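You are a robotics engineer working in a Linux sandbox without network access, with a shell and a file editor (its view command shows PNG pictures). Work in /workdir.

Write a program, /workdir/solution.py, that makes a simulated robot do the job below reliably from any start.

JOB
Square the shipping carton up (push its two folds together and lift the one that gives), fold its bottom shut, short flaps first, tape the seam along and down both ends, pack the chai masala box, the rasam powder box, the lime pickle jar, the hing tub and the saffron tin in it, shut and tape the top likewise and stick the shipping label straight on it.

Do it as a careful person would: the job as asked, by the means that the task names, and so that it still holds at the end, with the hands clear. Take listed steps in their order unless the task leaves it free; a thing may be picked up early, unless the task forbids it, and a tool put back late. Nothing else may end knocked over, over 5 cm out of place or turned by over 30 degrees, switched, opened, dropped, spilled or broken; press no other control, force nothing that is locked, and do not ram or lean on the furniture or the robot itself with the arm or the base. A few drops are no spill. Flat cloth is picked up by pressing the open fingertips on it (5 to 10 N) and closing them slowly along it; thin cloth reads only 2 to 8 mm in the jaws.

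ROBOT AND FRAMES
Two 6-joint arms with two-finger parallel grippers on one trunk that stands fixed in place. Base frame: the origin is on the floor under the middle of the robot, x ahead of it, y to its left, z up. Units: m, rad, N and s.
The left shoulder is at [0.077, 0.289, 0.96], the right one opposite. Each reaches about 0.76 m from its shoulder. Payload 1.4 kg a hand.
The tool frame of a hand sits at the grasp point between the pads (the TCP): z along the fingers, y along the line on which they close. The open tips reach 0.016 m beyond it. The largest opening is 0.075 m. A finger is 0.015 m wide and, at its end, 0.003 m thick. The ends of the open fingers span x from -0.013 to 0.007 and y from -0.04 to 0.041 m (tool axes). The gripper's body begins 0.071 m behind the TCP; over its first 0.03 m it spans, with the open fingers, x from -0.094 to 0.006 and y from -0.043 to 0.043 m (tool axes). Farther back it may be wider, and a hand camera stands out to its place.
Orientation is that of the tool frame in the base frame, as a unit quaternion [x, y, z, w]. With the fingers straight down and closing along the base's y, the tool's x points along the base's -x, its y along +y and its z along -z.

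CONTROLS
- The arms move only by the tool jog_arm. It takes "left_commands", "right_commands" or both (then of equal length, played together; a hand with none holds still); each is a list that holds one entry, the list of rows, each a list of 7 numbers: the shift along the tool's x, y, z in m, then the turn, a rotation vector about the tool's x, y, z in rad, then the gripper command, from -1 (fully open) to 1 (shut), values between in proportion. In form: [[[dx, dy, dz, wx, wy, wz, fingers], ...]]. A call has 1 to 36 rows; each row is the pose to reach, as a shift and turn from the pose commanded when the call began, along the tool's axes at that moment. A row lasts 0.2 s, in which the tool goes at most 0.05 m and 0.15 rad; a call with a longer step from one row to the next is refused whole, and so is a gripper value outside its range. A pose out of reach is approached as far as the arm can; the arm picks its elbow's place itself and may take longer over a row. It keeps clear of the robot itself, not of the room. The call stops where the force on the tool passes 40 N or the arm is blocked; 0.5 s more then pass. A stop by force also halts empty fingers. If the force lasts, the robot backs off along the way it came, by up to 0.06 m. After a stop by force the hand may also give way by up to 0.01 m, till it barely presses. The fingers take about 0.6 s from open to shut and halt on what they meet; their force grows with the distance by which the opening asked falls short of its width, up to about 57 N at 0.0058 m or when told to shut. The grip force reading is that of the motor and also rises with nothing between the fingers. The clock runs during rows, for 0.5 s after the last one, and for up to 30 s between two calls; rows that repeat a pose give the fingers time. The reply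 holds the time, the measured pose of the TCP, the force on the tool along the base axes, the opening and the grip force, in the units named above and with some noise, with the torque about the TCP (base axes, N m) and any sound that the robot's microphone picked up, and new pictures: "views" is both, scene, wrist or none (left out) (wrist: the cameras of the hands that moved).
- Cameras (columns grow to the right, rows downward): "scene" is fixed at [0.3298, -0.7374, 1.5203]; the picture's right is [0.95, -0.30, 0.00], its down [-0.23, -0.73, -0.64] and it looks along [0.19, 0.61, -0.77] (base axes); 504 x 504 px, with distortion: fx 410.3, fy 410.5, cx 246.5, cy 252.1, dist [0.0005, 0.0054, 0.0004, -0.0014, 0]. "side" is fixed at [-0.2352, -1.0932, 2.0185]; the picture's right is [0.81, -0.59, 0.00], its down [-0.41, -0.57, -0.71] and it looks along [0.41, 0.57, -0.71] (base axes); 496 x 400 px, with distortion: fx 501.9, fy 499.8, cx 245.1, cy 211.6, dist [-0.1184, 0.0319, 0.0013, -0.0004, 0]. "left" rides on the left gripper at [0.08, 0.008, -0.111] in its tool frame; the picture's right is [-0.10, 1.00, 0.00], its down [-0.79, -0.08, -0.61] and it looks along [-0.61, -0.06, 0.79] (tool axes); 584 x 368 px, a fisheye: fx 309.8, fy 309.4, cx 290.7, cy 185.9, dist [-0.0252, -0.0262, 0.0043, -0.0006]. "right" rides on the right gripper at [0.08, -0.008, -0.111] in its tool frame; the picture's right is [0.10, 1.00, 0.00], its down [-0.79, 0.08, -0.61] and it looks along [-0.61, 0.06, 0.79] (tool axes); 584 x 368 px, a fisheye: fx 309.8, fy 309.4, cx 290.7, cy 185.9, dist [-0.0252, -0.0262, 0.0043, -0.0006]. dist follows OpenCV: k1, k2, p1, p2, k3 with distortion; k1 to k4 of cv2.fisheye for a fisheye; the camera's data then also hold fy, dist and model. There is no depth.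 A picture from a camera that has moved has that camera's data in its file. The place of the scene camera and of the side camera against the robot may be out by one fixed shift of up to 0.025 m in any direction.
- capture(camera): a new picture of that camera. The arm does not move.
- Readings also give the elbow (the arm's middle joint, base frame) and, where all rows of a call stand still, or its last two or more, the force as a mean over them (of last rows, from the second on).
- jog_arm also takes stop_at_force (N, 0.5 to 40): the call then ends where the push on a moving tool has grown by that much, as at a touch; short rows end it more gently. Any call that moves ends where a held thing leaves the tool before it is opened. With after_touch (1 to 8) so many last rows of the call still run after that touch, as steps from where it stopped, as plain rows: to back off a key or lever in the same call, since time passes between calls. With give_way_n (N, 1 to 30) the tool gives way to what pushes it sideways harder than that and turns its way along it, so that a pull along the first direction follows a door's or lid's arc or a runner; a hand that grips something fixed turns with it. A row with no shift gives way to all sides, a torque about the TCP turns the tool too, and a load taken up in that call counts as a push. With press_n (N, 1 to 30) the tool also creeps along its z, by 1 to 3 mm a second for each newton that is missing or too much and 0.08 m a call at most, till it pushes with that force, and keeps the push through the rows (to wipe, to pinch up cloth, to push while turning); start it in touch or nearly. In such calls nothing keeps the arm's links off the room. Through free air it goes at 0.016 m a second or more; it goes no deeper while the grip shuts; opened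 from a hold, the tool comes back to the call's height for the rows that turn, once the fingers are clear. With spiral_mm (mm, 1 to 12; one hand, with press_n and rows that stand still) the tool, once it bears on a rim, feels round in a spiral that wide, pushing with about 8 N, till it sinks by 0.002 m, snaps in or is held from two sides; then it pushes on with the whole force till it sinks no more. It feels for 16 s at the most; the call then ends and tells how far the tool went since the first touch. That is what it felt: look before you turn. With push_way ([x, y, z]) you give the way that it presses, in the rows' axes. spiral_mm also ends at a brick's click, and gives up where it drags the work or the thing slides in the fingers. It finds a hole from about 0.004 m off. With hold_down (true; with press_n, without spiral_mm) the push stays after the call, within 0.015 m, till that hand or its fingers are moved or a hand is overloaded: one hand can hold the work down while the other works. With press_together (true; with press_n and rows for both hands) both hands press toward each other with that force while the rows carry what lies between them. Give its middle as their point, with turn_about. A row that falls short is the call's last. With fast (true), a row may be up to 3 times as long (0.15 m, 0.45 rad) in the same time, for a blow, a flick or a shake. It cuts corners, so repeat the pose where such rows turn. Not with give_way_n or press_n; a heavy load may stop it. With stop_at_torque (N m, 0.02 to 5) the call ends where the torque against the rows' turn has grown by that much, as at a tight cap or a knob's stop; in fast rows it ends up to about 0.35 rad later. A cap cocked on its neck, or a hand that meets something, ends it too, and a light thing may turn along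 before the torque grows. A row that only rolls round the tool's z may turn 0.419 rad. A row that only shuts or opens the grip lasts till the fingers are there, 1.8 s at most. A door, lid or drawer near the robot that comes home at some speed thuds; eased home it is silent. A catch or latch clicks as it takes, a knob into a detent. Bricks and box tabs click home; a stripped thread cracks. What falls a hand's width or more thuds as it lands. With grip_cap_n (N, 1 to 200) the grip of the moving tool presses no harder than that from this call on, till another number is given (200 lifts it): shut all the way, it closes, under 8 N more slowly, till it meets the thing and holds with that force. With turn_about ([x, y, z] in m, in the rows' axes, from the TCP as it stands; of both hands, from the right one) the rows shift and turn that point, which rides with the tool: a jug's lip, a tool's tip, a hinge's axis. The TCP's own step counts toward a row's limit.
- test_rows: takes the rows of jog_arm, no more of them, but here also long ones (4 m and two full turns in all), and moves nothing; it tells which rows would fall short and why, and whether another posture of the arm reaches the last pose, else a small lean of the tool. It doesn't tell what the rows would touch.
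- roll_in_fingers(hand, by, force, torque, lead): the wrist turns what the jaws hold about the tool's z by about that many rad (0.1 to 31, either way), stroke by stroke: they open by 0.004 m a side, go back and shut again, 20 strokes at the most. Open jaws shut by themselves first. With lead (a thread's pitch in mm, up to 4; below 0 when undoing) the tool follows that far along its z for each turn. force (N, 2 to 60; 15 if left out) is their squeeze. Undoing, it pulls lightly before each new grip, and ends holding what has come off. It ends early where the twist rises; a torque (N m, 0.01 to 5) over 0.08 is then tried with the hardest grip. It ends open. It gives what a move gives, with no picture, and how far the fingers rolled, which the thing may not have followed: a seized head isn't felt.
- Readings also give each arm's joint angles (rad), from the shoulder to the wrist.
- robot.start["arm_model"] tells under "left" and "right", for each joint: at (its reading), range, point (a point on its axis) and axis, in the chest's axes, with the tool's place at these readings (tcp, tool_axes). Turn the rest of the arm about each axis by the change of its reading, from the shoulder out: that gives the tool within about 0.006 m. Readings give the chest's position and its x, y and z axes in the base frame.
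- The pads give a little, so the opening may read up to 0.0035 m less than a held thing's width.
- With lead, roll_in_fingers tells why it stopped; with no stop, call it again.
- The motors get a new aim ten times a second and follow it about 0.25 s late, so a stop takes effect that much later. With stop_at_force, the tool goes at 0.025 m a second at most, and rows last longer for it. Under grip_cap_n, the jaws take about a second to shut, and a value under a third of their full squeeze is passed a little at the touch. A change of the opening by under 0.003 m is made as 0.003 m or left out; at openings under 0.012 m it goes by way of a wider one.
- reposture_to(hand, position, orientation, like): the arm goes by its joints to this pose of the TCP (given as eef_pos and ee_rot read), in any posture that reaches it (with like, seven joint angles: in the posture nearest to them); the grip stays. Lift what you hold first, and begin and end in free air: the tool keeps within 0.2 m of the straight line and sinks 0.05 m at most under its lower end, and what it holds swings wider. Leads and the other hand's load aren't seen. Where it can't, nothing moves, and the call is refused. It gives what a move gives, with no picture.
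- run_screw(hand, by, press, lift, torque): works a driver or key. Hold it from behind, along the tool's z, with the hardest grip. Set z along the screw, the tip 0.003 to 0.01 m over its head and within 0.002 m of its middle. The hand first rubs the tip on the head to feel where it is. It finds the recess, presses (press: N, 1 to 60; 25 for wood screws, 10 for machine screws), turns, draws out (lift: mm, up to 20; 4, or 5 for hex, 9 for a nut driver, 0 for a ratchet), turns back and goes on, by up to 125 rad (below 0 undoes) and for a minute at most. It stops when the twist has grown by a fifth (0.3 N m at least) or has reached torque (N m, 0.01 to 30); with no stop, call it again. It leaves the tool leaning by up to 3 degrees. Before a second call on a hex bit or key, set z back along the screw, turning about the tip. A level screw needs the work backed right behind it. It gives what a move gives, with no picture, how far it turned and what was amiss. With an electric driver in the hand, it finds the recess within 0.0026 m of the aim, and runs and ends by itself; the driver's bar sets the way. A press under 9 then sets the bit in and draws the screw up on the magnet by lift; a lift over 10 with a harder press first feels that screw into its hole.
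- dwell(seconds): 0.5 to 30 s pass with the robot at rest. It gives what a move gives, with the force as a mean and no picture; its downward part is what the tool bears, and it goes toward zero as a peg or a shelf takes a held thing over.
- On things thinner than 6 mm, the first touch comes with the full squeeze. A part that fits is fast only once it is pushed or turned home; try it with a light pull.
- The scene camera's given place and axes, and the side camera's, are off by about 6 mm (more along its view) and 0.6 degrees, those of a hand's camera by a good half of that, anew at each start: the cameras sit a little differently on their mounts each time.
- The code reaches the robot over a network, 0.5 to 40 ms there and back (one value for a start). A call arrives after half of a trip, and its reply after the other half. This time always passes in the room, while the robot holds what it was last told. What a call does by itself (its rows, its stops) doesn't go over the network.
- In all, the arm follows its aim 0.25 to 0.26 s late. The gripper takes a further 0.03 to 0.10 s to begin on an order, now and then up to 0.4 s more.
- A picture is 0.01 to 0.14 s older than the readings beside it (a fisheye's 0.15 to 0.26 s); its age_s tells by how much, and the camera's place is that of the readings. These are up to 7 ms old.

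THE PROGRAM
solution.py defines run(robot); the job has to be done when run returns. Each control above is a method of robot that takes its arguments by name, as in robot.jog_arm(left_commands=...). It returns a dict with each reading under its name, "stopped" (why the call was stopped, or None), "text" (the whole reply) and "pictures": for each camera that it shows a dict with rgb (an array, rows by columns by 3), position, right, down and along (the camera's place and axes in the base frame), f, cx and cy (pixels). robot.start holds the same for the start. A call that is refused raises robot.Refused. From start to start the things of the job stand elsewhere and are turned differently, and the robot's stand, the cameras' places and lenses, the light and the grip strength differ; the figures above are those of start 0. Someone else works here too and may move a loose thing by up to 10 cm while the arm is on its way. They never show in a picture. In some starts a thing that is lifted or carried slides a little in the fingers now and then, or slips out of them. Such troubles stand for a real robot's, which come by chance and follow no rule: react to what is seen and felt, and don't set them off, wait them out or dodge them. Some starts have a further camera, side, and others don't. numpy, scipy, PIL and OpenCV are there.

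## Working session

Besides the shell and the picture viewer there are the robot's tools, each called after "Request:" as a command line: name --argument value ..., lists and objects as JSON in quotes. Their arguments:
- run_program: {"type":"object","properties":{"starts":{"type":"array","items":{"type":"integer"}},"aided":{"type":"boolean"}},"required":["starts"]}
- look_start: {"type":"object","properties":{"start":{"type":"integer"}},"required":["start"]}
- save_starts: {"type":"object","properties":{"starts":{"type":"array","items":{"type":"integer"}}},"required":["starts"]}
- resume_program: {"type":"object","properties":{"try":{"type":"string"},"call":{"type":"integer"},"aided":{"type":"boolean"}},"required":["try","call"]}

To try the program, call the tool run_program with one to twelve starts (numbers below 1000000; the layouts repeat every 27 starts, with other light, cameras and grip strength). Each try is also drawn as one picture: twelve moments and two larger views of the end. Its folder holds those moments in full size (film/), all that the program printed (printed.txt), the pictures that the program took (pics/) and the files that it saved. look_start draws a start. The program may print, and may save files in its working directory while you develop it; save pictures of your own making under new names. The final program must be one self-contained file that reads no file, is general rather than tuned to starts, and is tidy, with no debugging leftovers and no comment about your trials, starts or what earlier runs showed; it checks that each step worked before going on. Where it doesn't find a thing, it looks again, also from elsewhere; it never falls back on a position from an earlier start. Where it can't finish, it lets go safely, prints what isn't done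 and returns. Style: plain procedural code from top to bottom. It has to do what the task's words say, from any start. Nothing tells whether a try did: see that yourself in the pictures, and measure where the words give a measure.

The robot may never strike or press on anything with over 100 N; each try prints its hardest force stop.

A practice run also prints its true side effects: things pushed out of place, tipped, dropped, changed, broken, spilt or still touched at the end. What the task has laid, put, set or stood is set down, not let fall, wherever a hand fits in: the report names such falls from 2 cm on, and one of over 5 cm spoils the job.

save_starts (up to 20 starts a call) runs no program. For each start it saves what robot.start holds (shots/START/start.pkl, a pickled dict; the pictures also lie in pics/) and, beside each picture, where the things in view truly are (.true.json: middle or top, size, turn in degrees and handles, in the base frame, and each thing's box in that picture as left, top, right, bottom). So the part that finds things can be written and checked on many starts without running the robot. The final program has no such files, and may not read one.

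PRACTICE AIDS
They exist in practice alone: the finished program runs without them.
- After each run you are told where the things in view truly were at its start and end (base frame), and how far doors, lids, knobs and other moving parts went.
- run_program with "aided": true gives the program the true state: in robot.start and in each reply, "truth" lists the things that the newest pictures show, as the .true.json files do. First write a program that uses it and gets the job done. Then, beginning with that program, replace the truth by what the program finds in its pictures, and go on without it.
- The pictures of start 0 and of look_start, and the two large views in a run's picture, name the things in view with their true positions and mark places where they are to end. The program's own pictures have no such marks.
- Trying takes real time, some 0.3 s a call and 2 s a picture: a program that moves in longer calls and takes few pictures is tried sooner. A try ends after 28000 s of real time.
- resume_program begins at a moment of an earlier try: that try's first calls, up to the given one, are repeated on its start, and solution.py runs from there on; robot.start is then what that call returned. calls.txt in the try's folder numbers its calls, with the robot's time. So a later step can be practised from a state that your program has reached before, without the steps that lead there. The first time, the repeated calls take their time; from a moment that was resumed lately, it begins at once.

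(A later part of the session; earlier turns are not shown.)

Request:
run_program --starts '[0,1,2,3,4,6,7,8,9,10,11,12]' --aided true

```text
start 0: the program ran to its end; ended at 52 s after 18 calls; force stops 0; side effects: none; picture: runs/079_start0/film.png
truly, at the start (base frame, m): chai masala box middle [0.561, 0.283, 0.777], turned 122.0 degrees; shipping carton inside top [0.483, -0.155, 0.828], turned -90.0 degrees; rasam powder box middle [0.375, 0.162, 0.777], turned 132.0 degrees; lime pickle jar middle [0.527, 0.02, 0.775], turned 150.0 degrees; hing tub middle [0.449, 0.174, 0.771], turned 6.0 degrees; saffron tin middle [0.573, 0.16, 0.758], turned -131.0 degrees; shipping label middle [0.653, 0.09, 0.815], turned -90.0 degrees; shipping carton left bottom flap middle [0.438, -0.12, 0.749], turned to 0.0 degrees (shut 90.0, open 0.0); shipping carton front bottom flap middle [0.434, -0.155, 0.742], turned to 0.0 degrees (shut 90.0, open 0.0); shipping carton left wall middle [0.528, -0.12, 0.749], turned to 2.0 degrees (shut 90.0, open 0.0); shipping carton back bottom flap middle [0.434, -0.325, 0.752], turned to 0.0 degrees (shut 90.0, open 0.0); shipping carton right bottom flap middle [0.438, -0.36, 0.745], turned to -0.0 degrees (shut 90.0, open 0.0); label feeder middle [0.679, 0.09, 0.777], turned -90.0 degrees; shipping carton left top flap middle [0.618, -0.12, 0.749], turned to 0.0 degrees (shut 90.0, open 0.0); shipping carton back wall middle [0.528, -0.325, 0.752], turned to 178.0 degrees (shut 90.0, open 0.0); shipping carton front top flap middle [0.622, -0.155, 0.742], turned to 0.0 degrees (shut 90.0, open 0.0)
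truly, at the end (base frame, m): shipping carton middle [0.528, -0.155, 0.742], turned -90.0 degrees; chai masala box middle [0.561, 0.283, 0.777], turned 122.0 degrees; shipping carton inside top [0.483, -0.155, 0.828], turned -90.0 degrees; rasam powder box middle [0.375, 0.162, 0.777], turned 132.0 degrees; lime pickle jar middle [0.527, 0.02, 0.775], turned 150.0 degrees; hing tub middle [0.449, 0.174, 0.771], turned 6.0 degrees; saffron tin middle [0.573, 0.16, 0.758], turned -131.0 degrees; shipping label middle [0.653, 0.09, 0.815], turned -90.0 degrees; shipping carton back bottom flap middle [0.434, -0.325, 0.752], turned to 0.0 degrees (shut 90.0, open 0.0); shipping carton back wall middle [0.528, -0.325, 0.752], turned to 178.0 degrees (shut 90.0, open 0.0); shipping carton right bottom flap middle [0.438, -0.36, 0.745], turned to -0.0 degrees (shut 90.0, open 0.0); label feeder middle [0.679, 0.09, 0.777], turned -90.0 degrees; shipping carton right wall middle [0.528, -0.36, 0.745], turned to 2.0 degrees (shut 90.0, open 0.0); shipping carton front bottom flap middle [0.434, -0.155, 0.742], turned to 0.0 degrees (shut 90.0, open 0.0); shipping carton left bottom flap middle [0.438, -0.12, 0.749], turned to 0.0 degrees (shut 90.0, open 0.0); shipping carton left wall middle [0.528, -0.12, 0.749], turned to 2.0 degrees (shut 90.0, open 0.0)
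truly, parts that move: shipping carton left bottom flap turns from 90 (shut) to 0 (open) degrees: 0 at the start, 0 to 0 on the way, 0 at the end; shipping carton front bottom flap turns from 90 (shut) to 0 (open) degrees: 0 at the start, 0 to 0 on the way, 0 at the end; shipping carton left wall turns from 90 (shut) to 0 (open) degrees: 2 at the start, 2 to 2 on the way, 2 at the end; shipping carton back bottom flap turns from 90 (shut) to 0 (open) degrees: 0 at the start, 0 to 0 on the way, 0 at the end; shipping carton right bottom flap turns from 90 (shut) to 0 (open) degrees: -0 at the start, -0 to -0 on the way, -0 at the end; shipping carton left top flap turns from 90 (shut) to 0 (open) degrees: 0 at the start, 0 to 0 on the way, 0 at the end; shipping carton back wall turns from 90 (shut) to 0 (open) degrees: 178 at the start, 178 to 178 on the way, 178 at the end; shipping carton front top flap turns from 90 (shut) to 0 (open) degrees: 0 at the start, 0 to 0 on the way, 0 at the end

start 1: the program ran to its end; ended at 50 s after 18 calls; force stops 0; side effects: none; picture: runs/079_start1/film.png
truly, at the start (base frame, m): chai masala box middle [0.359, -0.049, 0.777], turned -123.0 degrees; shipping carton inside top [0.501, -0.173, 0.828], turned -92.0 degrees; rasam powder box middle [0.432, 0.228, 0.777], turned 178.0 degrees; lime pickle jar middle [0.512, 0.034, 0.775], turned 79.0 degrees; hing tub middle [0.434, 0.069, 0.771], turned 72.0 degrees; saffron tin middle [0.459, 0.151, 0.758], turned -93.0 degrees; shipping label middle [0.598, 0.054, 0.815], turned -99.0 degrees; shipping carton left bottom flap middle [0.457, -0.137, 0.749], turned to 0.0 degrees (shut 90.0, open 0.0); shipping carton front bottom flap middle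 [0.452, -0.172, 0.742], turned to 0.0 degrees (shut 90.0, open 0.0); shipping carton back bottom flap middle [0.446, -0.342, 0.752], turned to 0.0 degrees (shut 90.0, open 0.0); shipping carton left wall middle [0.547, -0.14, 0.749], turned to 2.0 degrees (shut 90.0, open 0.0); shipping carton right bottom flap middle [0.449, -0.377, 0.745], turned to -0.0 degrees (shut 90.0, open 0.0); shipping carton back wall middle [0.54, -0.345, 0.752], turned to 178.0 degrees (shut 90.0, open 0.0); label feeder middle [0.623, 0.05, 0.777], turned -99.0 degrees; shipping carton right wall middle [0.539, -0.38, 0.745], turned to 2.0 degrees (shut 90.0, open 0.0); shipping carton left top flap middle [0.637, -0.143, 0.749], turned to 0.0 degrees (shut 90.0, open 0.0)
truly, at the end (base frame, m): chai masala box middle [0.359, -0.049, 0.777], turned -123.0 degrees; shipping carton inside top [0.501, -0.173, 0.828], turned -92.0 degrees; rasam powder box middle [0.432, 0.228, 0.777], turned 178.0 degrees; lime pickle jar middle [0.512, 0.034, 0.775], turned 79.0 degrees; hing tub middle [0.434, 0.069, 0.771], turned 72.0 degrees; saffron tin middle [0.459, 0.151, 0.758], turned -93.0 degrees; shipping label middle [0.598, 0.054, 0.815], turned -99.0 degrees; label feeder middle [0.623, 0.05, 0.777], turned -99.0 degrees; shipping carton back bottom flap middle [0.446, -0.342, 0.752], turned to 0.0 degrees (shut 90.0, open 0.0); shipping carton back wall middle [0.54, -0.345, 0.752], turned to 178.0 degrees (shut 90.0, open 0.0); shipping carton front bottom flap middle [0.452, -0.172, 0.742], turned to 0.0 degrees (shut 90.0, open 0.0); shipping carton right bottom flap middle [0.449, -0.377, 0.745], turned to -0.0 degrees (shut 90.0, open 0.0); shipping carton left bottom flap middle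 [0.457, -0.137, 0.749], turned to 0.0 degrees (shut 90.0, open 0.0); shipping carton right wall middle [0.539, -0.38, 0.745], turned to 2.0 degrees (shut 90.0, open 0.0); shipping carton left wall middle [0.547, -0.14, 0.749], turned to 2.0 degrees (shut 90.0, open 0.0); shipping carton back top flap middle [0.634, -0.348, 0.752], turned to 0.0 degrees (shut 90.0, open 0.0)
truly, parts that move: shipping carton left bottom flap turns from 90 (shut) to 0 (open) degrees: 0 at the start, 0 to 0 on the way, 0 at the end; shipping carton front bottom flap turns from 90 (shut) to 0 (open) degrees: 0 at the start, 0 to 0 on the way, 0 at the end; shipping carton back bottom flap turns from 90 (shut) to 0 (open) degrees: 0 at the start, 0 to 0 on the way, 0 at the end; shipping carton left wall turns from 90 (shut) to 0 (open) degrees: 2 at the start, 2 to 2 on the way, 2 at the end; shipping carton right bottom flap turns from 90 (shut) to 0 (open) degrees: -0 at the start, -0 to -0 on the way, -0 at the end; shipping carton back wall turns from 90 (shut) to 0 (open) degrees: 178 at the start, 178 to 178 on the way, 178 at the end; shipping carton right wall turns from 90 (shut) to 0 (open) degrees: 2 at the start, 2 to 2 on the way, 2 at the end; shipping carton left top flap turns from 90 (shut) to 0 (open) degrees: 0 at the start, 0 to 0 on the way, 0 at the end

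start 2: the program ran to its end; ended at 50 s after 18 calls; force stops 0; side effects: none; picture: runs/079_start2/film.png
truly, at the start (base frame, m): chai masala box middle [0.431, 0.084, 0.777], turned 36.0 degrees; shipping carton inside top [0.474, -0.122, 0.828], turned -86.0 degrees; rasam powder box middle [0.422, 0.261, 0.777], turned 152.0 degrees; lime pickle jar middle [0.55, 0.096, 0.775], turned -81.0 degrees; hing tub middle [0.406, 0.172, 0.771], turned -52.0 degrees; saffron tin middle [0.601, 0.257, 0.758], turned 115.0 degrees; shipping label middle [0.686, 0.109, 0.815], turned -65.0 degrees; shipping carton left bottom flap middle [0.427, -0.091, 0.749], turned to 0.0 degrees (shut 90.0, open 0.0); shipping carton front bottom flap middle [0.425, -0.126, 0.742], turned to 0.0 degrees (shut 90.0, open 0.0); shipping carton left wall middle [0.516, -0.084, 0.749], turned to 2.0 degrees (shut 90.0, open 0.0); shipping carton back bottom flap middle [0.438, -0.295, 0.752], turned to 0.0 degrees (shut 90.0, open 0.0); shipping carton back wall middle [0.531, -0.289, 0.752], turned to 178.0 degrees (shut 90.0, open 0.0); shipping carton left top flap middle [0.606, -0.078, 0.749], turned to 0.0 degrees (shut 90.0, open 0.0); shipping carton front top flap middle [0.612, -0.112, 0.742], turned to 0.0 degrees (shut 90.0, open 0.0)
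truly, at the end (base frame, m): shipping carton middle [0.519, -0.119, 0.742], turned -86.0 degrees; chai masala box middle [0.431, 0.084, 0.777], turned 36.0 degrees; shipping carton inside top [0.474, -0.122, 0.828], turned -86.0 degrees; rasam powder box middle [0.422, 0.261, 0.777], turned 152.0 degrees; lime pickle jar middle [0.55, 0.096, 0.775], turned -81.0 degrees; hing tub middle [0.406, 0.172, 0.771], turned -52.0 degrees; saffron tin middle [0.601, 0.257, 0.758], turned 115.0 degrees; shipping label middle [0.686, 0.109, 0.815], turned -65.0 degrees; shipping carton back bottom flap middle [0.438, -0.295, 0.752], turned to 0.0 degrees (shut 90.0, open 0.0); shipping carton back wall middle [0.531, -0.289, 0.752], turned to 178.0 degrees (shut 90.0, open 0.0); label feeder middle [0.71, 0.119, 0.777], turned -65.0 degrees; shipping carton back top flap middle [0.625, -0.282, 0.752], turned to 0.0 degrees (shut 90.0, open 0.0); shipping carton front bottom flap middle [0.425, -0.126, 0.742], turned to 0.0 degrees (shut 90.0, open 0.0); shipping carton left bottom flap middle [0.427, -0.091, 0.749], turned to 0.0 degrees (shut 90.0, open 0.0); shipping carton left wall middle [0.516, -0.084, 0.749], turned to 2.0 degrees (shut 90.0, open 0.0); shipping carton front top flap middle [0.612, -0.112, 0.742], turned to 0.0 degrees (shut 90.0, open 0.0)
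truly, parts that move: shipping carton left bottom flap turns from 90 (shut) to 0 (open) degrees: 0 at the start, 0 to 0 on the way, 0 at the end; shipping carton front bottom flap turns from 90 (shut) to 0 (open) degrees: 0 at the start, 0 to 0 on the way, 0 at the end; shipping carton left wall turns from 90 (shut) to 0 (open) degrees: 2 at the start, 2 to 2 on the way, 2 at the end; shipping carton back bottom flap turns from 90 (shut) to 0 (open) degrees: 0 at the start, 0 to 0 on the way, 0 at the end; shipping carton back wall turns from 90 (shut) to 0 (open) degrees: 178 at the start, 178 to 178 on the way, 178 at the end; shipping carton left top flap turns from 90 (shut) to 0 (open) degrees: 0 at the start, 0 to 0 on the way, 0 at the end; shipping carton front top flap turns from 90 (shut) to 0 (open) degrees: 0 at the start, 0 to 0 on the way, 0 at the end; shipping carton back top flap turns from 90 (shut) to 0 (open) degrees: 0 at the start, 0 to 0 on the way, 0 at the end

start 3: the program ran to its end; ended at 51 s after 18 calls; force stops 0; side effects: none; picture: runs/079_start3/film.png
truly, at the start (base frame, m): chai masala box middle [0.334, 0.049, 0.777], turned 88.0 degrees; shipping carton inside top [0.414, -0.167, 0.828], turned -99.0 degrees; rasam powder box middle [0.356, 0.278, 0.777], turned 25.0 degrees; lime pickle jar middle [0.361, 0.151, 0.775], turned 40.0 degrees; hing tub middle [0.518, 0.263, 0.771], turned 82.0 degrees; saffron tin middle [0.453, 0.038, 0.758], turned -131.0 degrees; shipping label middle [0.573, 0.09, 0.815], turned -110.0 degrees; shipping carton left bottom flap middle [0.375, -0.125, 0.749], turned to 0.0 degrees (shut 90.0, open 0.0); shipping carton front bottom flap middle [0.365,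 -0.159, 0.742], turned to 0.0 degrees (shut 90.0, open 0.0); shipping carton left wall middle [0.464, -0.139, 0.749], turned to 2.0 degrees (shut 90.0, open 0.0); shipping carton back bottom flap middle [0.338, -0.326, 0.752], turned to 0.0 degrees (shut 90.0, open 0.0); shipping carton right bottom flap middle [0.336, -0.362, 0.745], turned to -0.0 degrees (shut 90.0, open 0.0); shipping carton back wall middle [0.431, -0.342, 0.752], turned to 178.0 degrees (shut 90.0, open 0.0); shipping carton left top flap middle [0.553, -0.154, 0.749], turned to 0.0 degrees (shut 90.0, open 0.0); shipping carton front top flap middle [0.551, -0.189, 0.742], turned to 0.0 degrees (shut 90.0, open 0.0); shipping carton right wall middle [0.425, -0.376, 0.745], turned to 2.0 degrees (shut 90.0, open 0.0)
truly, at the end (base frame, m): shipping carton middle [0.458, -0.174, 0.742], turned -99.0 degrees; chai masala box middle [0.334, 0.049, 0.777], turned 88.0 degrees; shipping carton inside top [0.414, -0.167, 0.828], turned -99.0 degrees; rasam powder box middle [0.356, 0.278, 0.777], turned 25.0 degrees; lime pickle jar middle [0.361, 0.151, 0.775], turned 40.0 degrees; hing tub middle [0.518, 0.263, 0.771], turned 82.0 degrees; saffron tin middle [0.453, 0.038, 0.758], turned -131.0 degrees; shipping label middle [0.573, 0.09, 0.815], turned -110.0 degrees; label feeder middle [0.597, 0.081, 0.777], turned -110.0 degrees; shipping carton back wall middle [0.431, -0.342, 0.752], turned to 178.0 degrees (shut 90.0, open 0.0); shipping carton back top flap middle [0.523, -0.357, 0.752], turned to 0.0 degrees (shut 90.0, open 0.0); shipping carton right wall middle [0.425, -0.376, 0.745], turned to 2.0 degrees (shut 90.0, open 0.0); shipping carton back bottom flap middle [0.338,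 -0.326, 0.752], turned to 0.0 degrees (shut 90.0, open 0.0); shipping carton left wall middle [0.464, -0.139, 0.749], turned to 2.0 degrees (shut 90.0, open 0.0); shipping carton right top flap middle [0.514, -0.391, 0.745], turned to -0.0 degrees (shut 90.0, open 0.0); shipping carton front top flap middle [0.551, -0.189, 0.742], turned to 0.0 degrees (shut 90.0, open 0.0)
truly, parts that move: shipping carton left bottom flap turns from 90 (shut) to 0 (open) degrees: 0 at the start, 0 to 0 on the way, 0 at the end; shipping carton front bottom flap turns from 90 (shut) to 0 (open) degrees: 0 at the start, 0 to 0 on the way, 0 at the end; shipping carton left wall turns from 90 (shut) to 0 (open) degrees: 2 at the start, 2 to 2 on the way, 2 at the end; shipping carton back bottom flap turns from 90 (shut) to 0 (open) degrees: 0 at the start, 0 to 0 on the way, 0 at the end; shipping carton right bottom flap turns from 90 (shut) to 0 (open) degrees: -0 at the start, -0 to -0 on the way, -0 at the end; shipping carton back wall turns from 90 (shut) to 0 (open) degrees: 178 at the start, 178 to 178 on the way, 178 at the end; shipping carton left top flap turns from 90 (shut) to 0 (open) degrees: 0 at the start, 0 to 0 on the way, 0 at the end; shipping carton front top flap turns from 90 (shut) to 0 (open) degrees: 0 at the start, 0 to 0 on the way, 0 at the end

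start 4: the program ran to its end; ended at 51 s after 18 calls; force stops 0; side effects: none; picture: runs/079_start4/film.png
truly, at the start (base frame, m): chai masala box middle [0.364, 0.266, 0.777], turned 100.0 degrees; shipping carton inside top [0.467, -0.075, 0.828], turned -103.0 degrees; rasam powder box middle [0.448, 0.155, 0.777], turned 36.0 degrees; lime pickle jar middle [0.366, 0.034, 0.775], turned -61.0 degrees; hing tub middle [0.32, 0.184, 0.771], turned 162.0 degrees; saffron tin middle [0.498, 0.399, 0.758], turned -163.0 degrees; shipping label middle [0.591, 0.217, 0.815], turned -65.0 degrees; shipping carton front bottom flap middle [0.419, -0.064, 0.742], turned to 0.0 degrees (shut 90.0, open 0.0); shipping carton left bottom flap middle [0.431, -0.031, 0.749], turned to 0.0 degrees (shut 90.0, open 0.0); shipping carton back bottom flap middle [0.38, -0.229, 0.752], turned to 0.0 degrees (shut 90.0, open 0.0); shipping carton right bottom flap middle [0.375, -0.264, 0.745], turned to -0.0 degrees (shut 90.0, open 0.0); label feeder middle [0.614, 0.227, 0.777], turned -65.0 degrees; shipping carton left wall middle [0.518, -0.052, 0.749], turned to 2.0 degrees (shut 90.0, open 0.0); shipping carton back wall middle [0.471, -0.251, 0.752], turned to 178.0 degrees (shut 90.0, open 0.0); shipping carton right wall middle [0.463, -0.285, 0.745], turned to 2.0 degrees (shut 90.0, open 0.0); shipping carton left top flap middle [0.606, -0.072, 0.749], turned to 0.0 degrees (shut 90.0, open 0.0)
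truly, at the end (base frame, m): shipping carton middle [0.51, -0.086, 0.742], turned -103.0 degrees; chai masala box middle [0.364, 0.266, 0.777], turned 100.0 degrees; shipping carton inside top [0.467, -0.075, 0.828], turned -103.0 degrees; rasam powder box middle [0.448, 0.155, 0.777], turned 36.0 degrees; lime pickle jar middle [0.366, 0.034, 0.775], turned -61.0 degrees; hing tub middle [0.32, 0.184, 0.771], turned 162.0 degrees; saffron tin middle [0.498, 0.399, 0.758], turned -163.0 degrees; shipping label middle [0.591, 0.217, 0.815], turned -65.0 degrees; label feeder middle [0.614, 0.227, 0.777], turned -65.0 degrees; shipping carton back wall middle [0.471, -0.251, 0.752], turned to 178.0 degrees (shut 90.0, open 0.0); shipping carton right wall middle [0.463, -0.285, 0.745], turned to 2.0 degrees (shut 90.0, open 0.0); shipping carton back bottom flap middle [0.38, -0.229, 0.752], turned to 0.0 degrees (shut 90.0, open 0.0); shipping carton right bottom flap middle [0.375, -0.264, 0.745], turned to -0.0 degrees (shut 90.0, open 0.0); shipping carton back top flap middle [0.562, -0.273, 0.752], turned to 0.0 degrees (shut 90.0, open 0.0); shipping carton right top flap middle [0.55, -0.306, 0.745], turned to -0.0 degrees (shut 90.0, open 0.0); red tape gun middle [0.474, -0.471, 0.769], turned 5.0 degrees
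truly, parts that move: shipping carton front bottom flap turns from 90 (shut) to 0 (open) degrees: 0 at the start, 0 to 0 on the way, 0 at the end; shipping carton left bottom flap turns from 90 (shut) to 0 (open) degrees: 0 at the start, 0 to 0 on the way, 0 at the end; shipping carton back bottom flap turns from 90 (shut) to 0 (open) degrees: 0 at the start, 0 to 0 on the way, 0 at the end; shipping carton right bottom flap turns from 90 (shut) to 0 (open) degrees: -0 at the start, -0 to -0 on the way, -0 at the end; shipping carton left wall turns from 90 (shut) to 0 (open) degrees: 2 at the start, 2 to 2 on the way, 2 at the end; shipping carton back wall turns from 90 (shut) to 0 (open) degrees: 178 at the start, 178 to 178 on the way, 178 at the end; shipping carton right wall turns from 90 (shut) to 0 (open) degrees: 2 at the start, 2 to 2 on the way, 2 at the end; shipping carton left top flap turns from 90 (shut) to 0 (open) degrees: 0 at the start, 0 to 0 on the way, 0 at the end

start 6: the program ran to its end; ended at 51 s after 18 calls; force stops 0; side effects: none; picture: runs/079_start6/film.png
truly, at the start (base frame, m): shipping carton middle [0.472, -0.136, 0.742], turned -71.0 degrees; chai masala box middle [0.544, 0.252, 0.777], turned 15.0 degrees; shipping carton inside top [0.429, -0.15, 0.828], turned -71.0 degrees; rasam powder box middle [0.422, 0.086, 0.777], turned 5.0 degrees; lime pickle jar middle [0.718, -0.009, 0.775], turned 120.0 degrees; hing tub middle [0.395, 0.214, 0.771], turned -23.0 degrees; saffron tin middle [0.638, 0.263, 0.758], turned 54.0 degrees; shipping label middle [0.678, 0.136, 0.815], turned -88.0 degrees; shipping carton left bottom flap middle [0.375, -0.132, 0.749], turned to 0.0 degrees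 (shut 90.0, open 0.0); shipping carton front bottom flap middle [0.383, -0.166, 0.742], turned to 0.0 degrees (shut 90.0, open 0.0); shipping carton left wall middle [0.461, -0.103, 0.749], turned to 2.0 degrees (shut 90.0, open 0.0); shipping carton back bottom flap middle [0.437, -0.327, 0.752], turned to 0.0 degrees (shut 90.0, open 0.0); shipping carton left top flap middle [0.546, -0.074, 0.749], turned to 0.0 degrees (shut 90.0, open 0.0); shipping carton front top flap middle [0.561, -0.106, 0.742], turned to 0.0 degrees (shut 90.0, open 0.0); shipping carton right bottom flap middle [0.452, -0.359, 0.745], turned to -0.0 degrees (shut 90.0, open 0.0); shipping carton back wall middle [0.526, -0.297, 0.752], turned to 178.0 degrees (shut 90.0, open 0.0)
truly, at the end (base frame, m): shipping carton middle [0.472, -0.136, 0.742], turned -71.0 degrees; chai masala box middle [0.544, 0.252, 0.777], turned 15.0 degrees; shipping carton inside top [0.429, -0.15, 0.828], turned -71.0 degrees; rasam powder box middle [0.422, 0.086, 0.777], turned 5.0 degrees; lime pickle jar middle [0.718, -0.009, 0.775], turned 120.0 degrees; hing tub middle [0.395, 0.214, 0.771], turned -23.0 degrees; saffron tin middle [0.638, 0.263, 0.758], turned 54.0 degrees; shipping label middle [0.678, 0.136, 0.815], turned -88.0 degrees; shipping carton back bottom flap middle [0.437, -0.327, 0.752], turned to 0.0 degrees (shut 90.0, open 0.0); shipping carton back wall middle [0.526, -0.297, 0.752], turned to 178.0 degrees (shut 90.0, open 0.0); label feeder middle [0.704, 0.137, 0.777], turned -88.0 degrees; shipping carton right bottom flap middle [0.452, -0.359, 0.745], turned to -0.0 degrees (shut 90.0, open 0.0); shipping carton right wall middle [0.537, -0.331, 0.745], turned to 2.0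 degrees (shut 90.0, open 0.0); shipping carton front bottom flap middle [0.383, -0.166, 0.742], turned to 0.0 degrees (shut 90.0, open 0.0); shipping carton back top flap middle [0.615, -0.267, 0.752], turned to 0.0 degrees (shut 90.0, open 0.0); shipping carton left bottom flap middle [0.375, -0.132, 0.749], turned to 0.0 degrees (shut 90.0, open 0.0)
truly, parts that move: shipping carton left bottom flap turns from 90 (shut) to 0 (open) degrees: 0 at the start, 0 to 0 on the way, 0 at the end; shipping carton front bottom flap turns from 90 (shut) to 0 (open) degrees: 0 at the start, 0 to 0 on the way, 0 at the end; shipping carton left wall turns from 90 (shut) to 0 (open) degrees: 2 at the start, 2 to 2 on the way, 2 at the end; shipping carton back bottom flap turns from 90 (shut) to 0 (open) degrees: 0 at the start, 0 to 0 on the way, 0 at the end; shipping carton left top flap turns from 90 (shut) to 0 (open) degrees: 0 at the start, 0 to 0 on the way, 0 at the end; shipping carton front top flap turns from 90 (shut) to 0 (open) degrees: 0 at the start, 0 to 0 on the way, 0 at the end; shipping carton right bottom flap turns from 90 (shut) to 0 (open) degrees: -0 at the start, -0 to -0 on the way, -0 at the end; shipping carton back wall turns from 90 (shut) to 0 (open) degrees: 178 at the start, 178 to 178 on the way, 178 at the end

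start 7: the program ran to its end; ended at 50 s after 18 calls; force stops 0; side effects: none; picture: runs/079_start7/film.png
truly, at the start (base frame, m): shipping carton middle [0.444, -0.203, 0.742], turned -92.0 degrees; chai masala box middle [0.361, 0.018, 0.777], turned -180.0 degrees; shipping carton inside top [0.399, -0.201, 0.828], turned -92.0 degrees; rasam powder box middle [0.565, 0.204, 0.777], turned -45.0 degrees; lime pickle jar middle [0.416, 0.086, 0.775], turned -152.0 degrees; hing tub middle [0.394, 0.248, 0.771], turned -164.0 degrees; saffron tin middle [0.404, 0.173, 0.758], turned 109.0 degrees; shipping label middle [0.627, 0.043, 0.815], turned -64.0 degrees; shipping carton left bottom flap middle [0.355, -0.165, 0.749], turned to 0.0 degrees (shut 90.0, open 0.0); shipping carton front bottom flap middle [0.35, -0.2, 0.742], turned to 0.0 degrees (shut 90.0, open 0.0); shipping carton left wall middle [0.445, -0.168, 0.749], turned to 2.0 degrees (shut 90.0, open 0.0); shipping carton back bottom flap middle [0.344, -0.369, 0.752], turned to 0.0 degrees (shut 90.0, open 0.0); shipping carton left top flap middle [0.535, -0.171, 0.749], turned to 0.0 degrees (shut 90.0, open 0.0); shipping carton front top flap middle [0.538, -0.206, 0.742], turned to 0.0 degrees (shut 90.0, open 0.0); shipping carton back wall middle [0.438, -0.373, 0.752], turned to 178.0 degrees (shut 90.0, open 0.0); shipping carton right bottom flap middle [0.347, -0.405, 0.745], turned to -0.0 degrees (shut 90.0, open 0.0)
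truly, at the end (base frame, m): shipping carton middle [0.444, -0.203, 0.742], turned -92.0 degrees; chai masala box middle [0.361, 0.018, 0.777], turned -180.0 degrees; shipping carton inside top [0.399, -0.201, 0.828], turned -92.0 degrees; rasam powder box middle [0.565, 0.204, 0.777], turned -45.0 degrees; lime pickle jar middle [0.416, 0.086, 0.775], turned -152.0 degrees; hing tub middle [0.394, 0.248, 0.771], turned -164.0 degrees; saffron tin middle [0.404, 0.173, 0.758], turned 109.0 degrees; shipping label middle [0.627, 0.043, 0.815], turned -64.0 degrees; shipping carton back wall middle [0.438, -0.373, 0.752], turned to 178.0 degrees (shut 90.0, open 0.0); shipping carton left wall middle [0.445, -0.168, 0.749], turned to 2.0 degrees (shut 90.0, open 0.0); shipping carton back top flap middle [0.532, -0.376, 0.752], turned to 0.0 degrees (shut 90.0, open 0.0); shipping carton front top flap middle [0.538, -0.206, 0.742], turned to 0.0 degrees (shut 90.0, open 0.0); label feeder middle [0.65, 0.055, 0.777], turned -64.0 degrees; shipping carton left top flap middle [0.535, -0.171, 0.749], turned to 0.0 degrees (shut 90.0, open 0.0); shipping carton back bottom flap middle [0.344, -0.369, 0.752], turned to 0.0 degrees (shut 90.0, open 0.0); shipping carton front bottom flap middle [0.35, -0.2, 0.742], turned to 0.0 degrees (shut 90.0, open 0.0)
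truly, parts that move: shipping carton left bottom flap turns from 90 (shut) to 0 (open) degrees: 0 at the start, 0 to 0 on the way, 0 at the end; shipping carton front bottom flap turns from 90 (shut) to 0 (open) degrees: 0 at the start, 0 to 0 on the way, 0 at the end; shipping carton left wall turns from 90 (shut) to 0 (open) degrees: 2 at the start, 2 to 2 on the way, 2 at the end; shipping carton back bottom flap turns from 90 (shut) to 0 (open) degrees: 0 at the start, 0 to 0 on the way, 0 at the end; shipping carton left top flap turns from 90 (shut) to 0 (open) degrees: 0 at the start, 0 to 0 on the way, 0 at the end; shipping carton front top flap turns from 90 (shut) to 0 (open) degrees: 0 at the start, 0 to 0 on the way, 0 at the end; shipping carton back wall turns from 90 (shut) to 0 (open) degrees: 178 at the start, 178 to 178 on the way, 178 at the end; shipping carton right bottom flap turns from 90 (shut) to 0 (open) degrees: -0 at the start, -0 to -0 on the way, -0 at the end

start 8: the program ran to its end; ended at 50 s after 18 calls; force stops 0; side effects: none; picture: runs/079_start8/film.png
truly, at the start (base frame, m): shipping carton middle [0.421, -0.12, 0.742], turned -69.0 degrees; chai masala box middle [0.416, 0.13, 0.777], turned 86.0 degrees; shipping carton inside top [0.379, -0.136, 0.828], turned -69.0 degrees; rasam powder box middle [0.322, 0.211, 0.777], turned 87.0 degrees; lime pickle jar middle [0.4, 0.346, 0.775], turned -21.0 degrees; hing tub middle [0.446, 0.233, 0.771], turned 158.0 degrees; saffron tin middle [0.493, 0.325, 0.758], turned 98.0 degrees; shipping label middle [0.585, 0.163, 0.815], turned -117.0 degrees; shipping carton left bottom flap middle [0.324, -0.119, 0.749], turned to 0.0 degrees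 (shut 90.0, open 0.0); shipping carton front bottom flap middle [0.333, -0.153, 0.742], turned to 0.0 degrees (shut 90.0, open 0.0); shipping carton left wall middle [0.409, -0.087, 0.749], turned to 2.0 degrees (shut 90.0, open 0.0); shipping carton left top flap middle [0.493, -0.055, 0.749], turned to 0.0 degrees (shut 90.0, open 0.0); shipping carton front top flap middle [0.509, -0.087, 0.742], turned to 0.0 degrees (shut 90.0, open 0.0); shipping carton back bottom flap middle [0.393, -0.312, 0.752], turned to 0.0 degrees (shut 90.0, open 0.0); shipping carton back wall middle [0.481, -0.279, 0.752], turned to 178.0 degrees (shut 90.0, open 0.0); label feeder middle [0.608, 0.151, 0.777], turned -117.0 degrees
truly, at the end (base frame, m): shipping carton middle [0.421, -0.12, 0.742], turned -69.0 degrees; chai masala box middle [0.416, 0.13, 0.777], turned 86.0 degrees; shipping carton inside top [0.379, -0.136, 0.828], turned -69.0 degrees; rasam powder box middle [0.322, 0.211, 0.777], turned 87.0 degrees; lime pickle jar middle [0.4, 0.346, 0.775], turned -21.0 degrees; hing tub middle [0.446, 0.233, 0.771], turned 158.0 degrees; saffron tin middle [0.493, 0.325, 0.758], turned 98.0 degrees; shipping label middle [0.585, 0.163, 0.815], turned -117.0 degrees; label feeder middle [0.608, 0.151, 0.777], turned -117.0 degrees; shipping carton back wall middle [0.481, -0.279, 0.752], turned to 178.0 degrees (shut 90.0, open 0.0); shipping carton right wall middle [0.494, -0.312, 0.745], turned to 2.0 degrees (shut 90.0, open 0.0); shipping carton back bottom flap middle [0.393, -0.312, 0.752], turned to 0.0 degrees (shut 90.0, open 0.0); shipping carton back top flap middle [0.569, -0.246, 0.752], turned to 0.0 degrees (shut 90.0, open 0.0); shipping carton right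 bottom flap middle [0.409, -0.343, 0.745], turned to -0.0 degrees (shut 90.0, open 0.0); shipping carton right top flap middle [0.578, -0.28, 0.745], turned to -0.0 degrees (shut 90.0, open 0.0); red tape gun middle [0.442, -0.482, 0.769], turned 9.0 degrees
truly, parts that move: shipping carton left bottom flap turns from 90 (shut) to 0 (open) degrees: 0 at the start, 0 to 0 on the way, 0 at the end; shipping carton front bottom flap turns from 90 (shut) to 0 (open) degrees: 0 at the start, 0 to 0 on the way, 0 at the end; shipping carton left wall turns from 90 (shut) to 0 (open) degrees: 2 at the start, 2 to 2 on the way, 2 at the end; shipping carton left top flap turns from 90 (shut) to 0 (open) degrees: 0 at the start, 0 to 0 on the way, 0 at the end; shipping carton front top flap turns from 90 (shut) to 0 (open) degrees: 0 at the start, 0 to 0 on the way, 0 at the end; shipping carton back bottom flap turns from 90 (shut) to 0 (open) degrees: 0 at the start, 0 to 0 on the way, 0 at the end; shipping carton back wall turns from 90 (shut) to 0 (open) degrees: 178 at the start, 178 to 178 on the way, 178 at the end; shipping carton right bottom flap turns from 90 (shut) to 0 (open) degrees: -0 at the start, -0 to -0 on the way, -0 at the end

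start 9: the program ran to its end; ended at 51 s after 18 calls; force stops 0; side effects: none; picture: runs/079_start9/film.png
truly, at the start (base frame, m): shipping carton middle [0.444, -0.203, 0.742], turned -81.0 degrees; chai masala box middle [0.415, 0.176, 0.777], turned -118.0 degrees; shipping carton inside top [0.4, -0.21, 0.828], turned -81.0 degrees; rasam powder box middle [0.482, 0.268, 0.777], turned 103.0 degrees; lime pickle jar middle [0.45, 0.008, 0.775], turned -152.0 degrees; hing tub middle [0.437, 0.089, 0.771], turned -23.0 degrees; saffron tin middle [0.366, 0.254, 0.758], turned 80.0 degrees; shipping label middle [0.623, 0.09, 0.815], turned -62.0 degrees; shipping carton left bottom flap middle [0.35, -0.182, 0.749], turned to 0.0 degrees (shut 90.0, open 0.0); shipping carton front bottom flap middle [0.351, -0.217, 0.742], turned to 0.0 degrees (shut 90.0, open 0.0); shipping carton left wall middle [0.439, -0.168, 0.749], turned to 2.0 degrees (shut 90.0, open 0.0); shipping carton back bottom flap middle [0.377, -0.385, 0.752], turned to 0.0 degrees (shut 90.0, open 0.0); shipping carton left top flap middle [0.528, -0.155, 0.749], turned to 0.0 degrees (shut 90.0, open 0.0); shipping carton front top flap middle [0.537, -0.189, 0.742], turned to 0.0 degrees (shut 90.0, open 0.0); shipping carton back wall middle [0.47, -0.371, 0.752], turned to 178.0 degrees (shut 90.0, open 0.0); shipping carton right bottom flap middle [0.386, -0.419, 0.745], turned to -0.0 degrees (shut 90.0, open 0.0)
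truly, at the end (base frame, m): shipping carton middle [0.444, -0.203, 0.742], turned -81.0 degrees; chai masala box middle [0.415, 0.176, 0.777], turned -118.0 degrees; shipping carton inside top [0.4, -0.21, 0.828], turned -81.0 degrees; rasam powder box middle [0.482, 0.268, 0.777], turned 103.0 degrees; lime pickle jar middle [0.45, 0.008, 0.775], turned -152.0 degrees; hing tub middle [0.437, 0.089, 0.771], turned -23.0 degrees; saffron tin middle [0.366, 0.254, 0.758], turned 80.0 degrees; shipping label middle [0.623, 0.09, 0.815], turned -62.0 degrees; label feeder middle [0.646, 0.102, 0.777], turned -62.0 degrees; shipping carton back wall middle [0.47, -0.371, 0.752], turned to 178.0 degrees (shut 90.0, open 0.0); shipping carton left wall middle [0.439, -0.168, 0.749], turned to 2.0 degrees (shut 90.0, open 0.0); shipping carton back top flap middle [0.562, -0.357, 0.752], turned to 0.0 degrees (shut 90.0, open 0.0); shipping carton front top flap middle [0.537, -0.189, 0.742], turned to 0.0 degrees (shut 90.0, open 0.0); shipping carton left top flap middle [0.528, -0.155, 0.749], turned to 0.0 degrees (shut 90.0, open 0.0); shipping carton back bottom flap middle [0.377, -0.385, 0.752], turned to 0.0 degrees (shut 90.0, open 0.0); shipping carton front bottom flap middle [0.351, -0.217, 0.742], turned to 0.0 degrees (shut 90.0, open 0.0)
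truly, parts that move: shipping carton left bottom flap turns from 90 (shut) to 0 (open) degrees: 0 at the start, 0 to 0 on the way, 0 at the end; shipping carton front bottom flap turns from 90 (shut) to 0 (open) degrees: 0 at the start, 0 to 0 on the way, 0 at the end; shipping carton left wall turns from 90 (shut) to 0 (open) degrees: 2 at the start, 2 to 2 on the way, 2 at the end; shipping carton back bottom flap turns from 90 (shut) to 0 (open) degrees: 0 at the start, 0 to 0 on the way, 0 at the end; shipping carton left top flap turns from 90 (shut) to 0 (open) degrees: 0 at the start, 0 to 0 on the way, 0 at the end; shipping carton front top flap turns from 90 (shut) to 0 (open) degrees: 0 at the start, 0 to 0 on the way, 0 at the end; shipping carton back wall turns from 90 (shut) to 0 (open) degrees: 178 at the start, 178 to 178 on the way, 178 at the end; shipping carton right bottom flap turns from 90 (shut) to 0 (open) degrees: -0 at the start, -0 to -0 on the way, -0 at the end

start 10: the program ran to its end; ended at 51 s after 18 calls; force stops 0; side effects: none; picture: runs/079_start10/film.png
truly, at the start (base frame, m): shipping carton middle [0.461, -0.184, 0.742], turned -97.0 degrees; chai masala box middle [0.31, -0.04, 0.777], turned -100.0 degrees; shipping carton inside top [0.417, -0.179, 0.828], turned -97.0 degrees; rasam powder box middle [0.37, 0.296, 0.777], turned 147.0 degrees; lime pickle jar middle [0.373, 0.054, 0.775], turned -50.0 degrees; hing tub middle [0.345, 0.139, 0.771], turned 12.0 degrees; saffron tin middle [0.602, 0.187, 0.758], turned 177.0 degrees; shipping label middle [0.525, 0.056, 0.815], turned -78.0 degrees; shipping carton left bottom flap middle [0.377, -0.138, 0.749], turned to 0.0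 degrees (shut 90.0, open 0.0); shipping carton front bottom flap middle [0.368, -0.172, 0.742], turned to 0.0 degrees (shut 90.0, open 0.0); shipping carton left wall middle [0.466, -0.15, 0.749], turned to 2.0 degrees (shut 90.0, open 0.0); shipping carton back bottom flap middle [0.346, -0.341, 0.752], turned to 0.0 degrees (shut 90.0, open 0.0); label feeder middle [0.55, 0.062, 0.777], turned -78.0 degrees; shipping carton right bottom flap middle [0.346, -0.376, 0.745], turned to -0.0 degrees (shut 90.0, open 0.0); shipping carton back wall middle [0.439, -0.353, 0.752], turned to 178.0 degrees (shut 90.0, open 0.0); shipping carton left top flap middle [0.555, -0.161, 0.749], turned to 0.0 degrees (shut 90.0, open 0.0)
truly, at the end (base frame, m): shipping carton middle [0.461, -0.184, 0.742], turned -97.0 degrees; chai masala box middle [0.31, -0.04, 0.777], turned -100.0 degrees; shipping carton inside top [0.417, -0.179, 0.828], turned -97.0 degrees; rasam powder box middle [0.37, 0.296, 0.777], turned 147.0 degrees; lime pickle jar middle [0.373, 0.054, 0.775], turned -50.0 degrees; hing tub middle [0.345, 0.139, 0.771], turned 12.0 degrees; saffron tin middle [0.602, 0.187, 0.758], turned 177.0 degrees; shipping label middle [0.525, 0.056, 0.815], turned -78.0 degrees; label feeder middle [0.55, 0.062, 0.777], turned -78.0 degrees; shipping carton back wall middle [0.439, -0.353, 0.752], turned to 178.0 degrees (shut 90.0, open 0.0); shipping carton back top flap middle [0.532, -0.365, 0.752], turned to 0.0 degrees (shut 90.0, open 0.0); shipping carton left wall middle [0.466, -0.15, 0.749], turned to 2.0 degrees (shut 90.0, open 0.0); shipping carton right wall middle [0.435, -0.388, 0.745], turned to 2.0 degrees (shut 90.0, open 0.0); shipping carton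 back bottom flap middle [0.346, -0.341, 0.752], turned to 0.0 degrees (shut 90.0, open 0.0); shipping carton front top flap middle [0.554, -0.197, 0.742], turned to 0.0 degrees (shut 90.0, open 0.0); shipping carton left top flap middle [0.555, -0.161, 0.749], turned to 0.0 degrees (shut 90.0, open 0.0)
truly, parts that move: shipping carton left bottom flap turns from 90 (shut) to 0 (open) degrees: 0 at the start, 0 to 0 on the way, 0 at the end; shipping carton front bottom flap turns from 90 (shut) to 0 (open) degrees: 0 at the start, 0 to 0 on the way, 0 at the end; shipping carton left wall turns from 90 (shut) to 0 (open) degrees: 2 at the start, 2 to 2 on the way, 2 at the end; shipping carton back bottom flap turns from 90 (shut) to 0 (open) degrees: 0 at the start, 0 to 0 on the way, 0 at the end; shipping carton right bottom flap turns from 90 (shut) to 0 (open) degrees: -0 at the start, -0 to -0 on the way, -0 at the end; shipping carton back wall turns from 90 (shut) to 0 (open) degrees: 178 at the start, 178 to 178 on the way, 178 at the end; shipping carton left top flap turns from 90 (shut) to 0 (open) degrees: 0 at the start, 0 to 0 on the way, 0 at the end; shipping carton right wall turns from 90 (shut) to 0 (open) degrees: 2 at the start, 2 to 2 on the way, 2 at the end

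start 11: the program ran to its end; ended at 51 s after 18 calls; force stops 0; side effects: none; picture: runs/079_start11/film.png
truly, at the start (base frame, m): chai masala box middle [0.296, 0.034, 0.777], turned -31.0 degrees; shipping carton inside top [0.41, -0.16, 0.828], turned -103.0 degrees; rasam powder box middle [0.467, 0.039, 0.777], turned 90.0 degrees; lime pickle jar middle [0.434, 0.175, 0.775], turned 84.0 degrees; hing tub middle [0.31, 0.129, 0.771], turned -20.0 degrees; saffron tin middle [0.629, 0.196, 0.758], turned 125.0 degrees; shipping label middle [0.568, 0.049, 0.815], turned -69.0 degrees; shipping carton left bottom flap middle [0.374, -0.116, 0.749], turned to 0.0 degrees (shut 90.0, open 0.0); shipping carton front bottom flap middle [0.362, -0.149, 0.742], turned to 0.0 degrees (shut 90.0, open 0.0); shipping carton left wall middle [0.462, -0.136, 0.749], turned to 2.0 degrees (shut 90.0, open 0.0); shipping carton back bottom flap middle [0.324, -0.314, 0.752], turned to 0.0 degrees (shut 90.0, open 0.0); shipping carton right bottom flap middle [0.32, -0.35, 0.745], turned to -0.0 degrees (shut 90.0, open 0.0); shipping carton back wall middle [0.416, -0.336, 0.752], turned to 178.0 degrees (shut 90.0, open 0.0); shipping carton left top flap middle [0.549, -0.156, 0.749], turned to 0.0 degrees (shut 90.0, open 0.0); shipping carton front top flap middle [0.545, -0.191, 0.742], turned to 0.0 degrees (shut 90.0, open 0.0); shipping carton right wall middle [0.408, -0.37, 0.745], turned to 2.0 degrees (shut 90.0, open 0.0)
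truly, at the end (base frame, m): shipping carton middle [0.454, -0.17, 0.742], turned -103.0 degrees; chai masala box middle [0.296, 0.034, 0.777], turned -31.0 degrees; shipping carton inside top [0.41, -0.16, 0.828], turned -103.0 degrees; rasam powder box middle [0.467, 0.039, 0.777], turned 90.0 degrees; lime pickle jar middle [0.434, 0.175, 0.775], turned 84.0 degrees; hing tub middle [0.31, 0.129, 0.771], turned -20.0 degrees; saffron tin middle [0.629, 0.196, 0.758], turned 125.0 degrees; shipping label middle [0.568, 0.049, 0.815], turned -69.0 degrees; label feeder middle [0.592, 0.058, 0.777], turned -69.0 degrees; shipping carton back wall middle [0.416, -0.336, 0.752], turned to 178.0 degrees (shut 90.0, open 0.0); shipping carton back top flap middle [0.507, -0.357, 0.752], turned to 0.0 degrees (shut 90.0, open 0.0); shipping carton right wall middle [0.408, -0.37, 0.745], turned to 2.0 degrees (shut 90.0, open 0.0); shipping carton right top flap middle [0.495, -0.39, 0.745], turned to -0.0 degrees (shut 90.0, open 0.0); shipping carton front top flap middle [0.545, -0.191, 0.742], turned to 0.0 degrees (shut 90.0, open 0.0); shipping carton left wall middle [0.462, -0.136, 0.749], turned to 2.0 degrees (shut 90.0, open 0.0); shipping carton back bottom flap middle [0.324, -0.314, 0.752], turned to 0.0 degrees (shut 90.0, open 0.0)
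truly, parts that move: shipping carton left bottom flap turns from 90 (shut) to 0 (open) degrees: 0 at the start, 0 to 0 on the way, 0 at the end; shipping carton front bottom flap turns from 90 (shut) to 0 (open) degrees: 0 at the start, 0 to 0 on the way, 0 at the end; shipping carton left wall turns from 90 (shut) to 0 (open) degrees: 2 at the start, 2 to 2 on the way, 2 at the end; shipping carton back bottom flap turns from 90 (shut) to 0 (open) degrees: 0 at the start, 0 to 0 on the way, 0 at the end; shipping carton right bottom flap turns from 90 (shut) to 0 (open) degrees: -0 at the start, -0 to -0 on the way, -0 at the end; shipping carton back wall turns from 90 (shut) to 0 (open) degrees: 178 at the start, 178 to 178 on the way, 178 at the end; shipping carton left top flap turns from 90 (shut) to 0 (open) degrees: 0 at the start, 0 to 0 on the way, 0 at the end; shipping carton front top flap turns from 90 (shut) to 0 (open) degrees: 0 at the start, 0 to 0 on the way, 0 at the end

start 12: the program ran to its end; ended at 50 s after 18 calls; force stops 0; side effects: none; picture: runs/079_start12/film.png
truly, at the start (base frame, m): shipping carton middle [0.428, -0.069, 0.742], turned -5.0 degrees; chai masala box middle [0.397, 0.291, 0.777], turned -160.0 degrees; shipping carton inside top [0.424, -0.114, 0.828], turned -5.0 degrees; rasam powder box middle [0.491, 0.314, 0.777], turned -160.0 degrees; lime pickle jar middle [0.429, 0.172, 0.775], turned 31.0 degrees; hing tub middle [0.342, 0.116, 0.771], turned 124.0 degrees; saffron tin middle [0.598, 0.316, 0.758], turned 6.0 degrees; shipping label middle [0.655, 0.145, 0.815], turned -75.0 degrees; shipping carton left wall middle [0.393, -0.066, 0.749], turned to 2.0 degrees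 (shut 90.0, open 0.0); shipping carton left bottom flap middle [0.385, -0.156, 0.749], turned to 0.0 degrees (shut 90.0, open 0.0); shipping carton left top flap middle [0.401, 0.023, 0.749], turned to 0.0 degrees (shut 90.0, open 0.0); shipping carton front bottom flap middle [0.42, -0.163, 0.742], turned to 0.0 degrees (shut 90.0, open 0.0); shipping carton front top flap middle [0.437, 0.024, 0.742], turned to 0.0 degrees (shut 90.0, open 0.0); shipping carton back wall middle [0.598, -0.085, 0.752], turned to 178.0 degrees (shut 90.0, open 0.0); shipping carton back bottom flap middle [0.589, -0.178, 0.752], turned to 0.0 degrees (shut 90.0, open 0.0); shipping carton back top flap middle [0.606, 0.009, 0.752], turned to 0.0 degrees (shut 90.0, open 0.0)
truly, at the end (base frame, m): shipping carton middle [0.428, -0.069, 0.742], turned -5.0 degrees; chai masala box middle [0.397, 0.291, 0.777], turned -160.0 degrees; shipping carton inside top [0.424, -0.114, 0.828], turned -5.0 degrees; rasam powder box middle [0.491, 0.314, 0.777], turned -160.0 degrees; lime pickle jar middle [0.429, 0.172, 0.775], turned 31.0 degrees; hing tub middle [0.342, 0.116, 0.771], turned 124.0 degrees; saffron tin middle [0.598, 0.316, 0.758], turned 6.0 degrees; shipping label middle [0.655, 0.145, 0.815], turned -75.0 degrees; label feeder middle [0.68, 0.152, 0.777], turned -75.0 degrees; shipping carton front top flap middle [0.437, 0.024, 0.742], turned to 0.0 degrees (shut 90.0, open 0.0); shipping carton left top flap middle [0.401, 0.023, 0.749], turned to 0.0 degrees (shut 90.0, open 0.0); shipping carton back top flap middle [0.606, 0.009, 0.752], turned to 0.0 degrees (shut 90.0, open 0.0); shipping carton front bottom flap middle [0.42, -0.163, 0.742], turned to 0.0 degrees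 (shut 90.0, open 0.0); shipping carton left bottom flap middle [0.385, -0.156, 0.749], turned to 0.0 degrees (shut 90.0, open 0.0); shipping carton back bottom flap middle [0.589, -0.178, 0.752], turned to 0.0 degrees (shut 90.0, open 0.0); red tape gun middle [0.546, -0.471, 0.769], turned 31.0 degrees
truly, parts that move: shipping carton left wall turns from 90 (shut) to 0 (open) degrees: 2 at the start, 2 to 2 on the way, 2 at the end; shipping carton left bottom flap turns from 90 (shut) to 0 (open) degrees: 0 at the start, 0 to 0 on the way, 0 at the end; shipping carton left top flap turns from 90 (shut) to 0 (open) degrees: 0 at the start, 0 to 0 on the way, 0 at the end; shipping carton front bottom flap turns from 90 (shut) to 0 (open) degrees: 0 at the start, 0 to 0 on the way, 0 at the end; shipping carton front top flap turns from 90 (shut) to 0 (open) degrees: 0 at the start, 0 to 0 on the way, 0 at the end; shipping carton back wall turns from 90 (shut) to 0 (open) degrees: 178 at the start, 178 to 178 on the way, 178 at the end; shipping carton back bottom flap turns from 90 (shut) to 0 (open) degrees: 0 at the start, 0 to 0 on the way, 0 at the end; shipping carton back top flap turns from 90 (shut) to 0 (open) degrees: 0 at the start, 0 to 0 on the way, 0 at the end
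```

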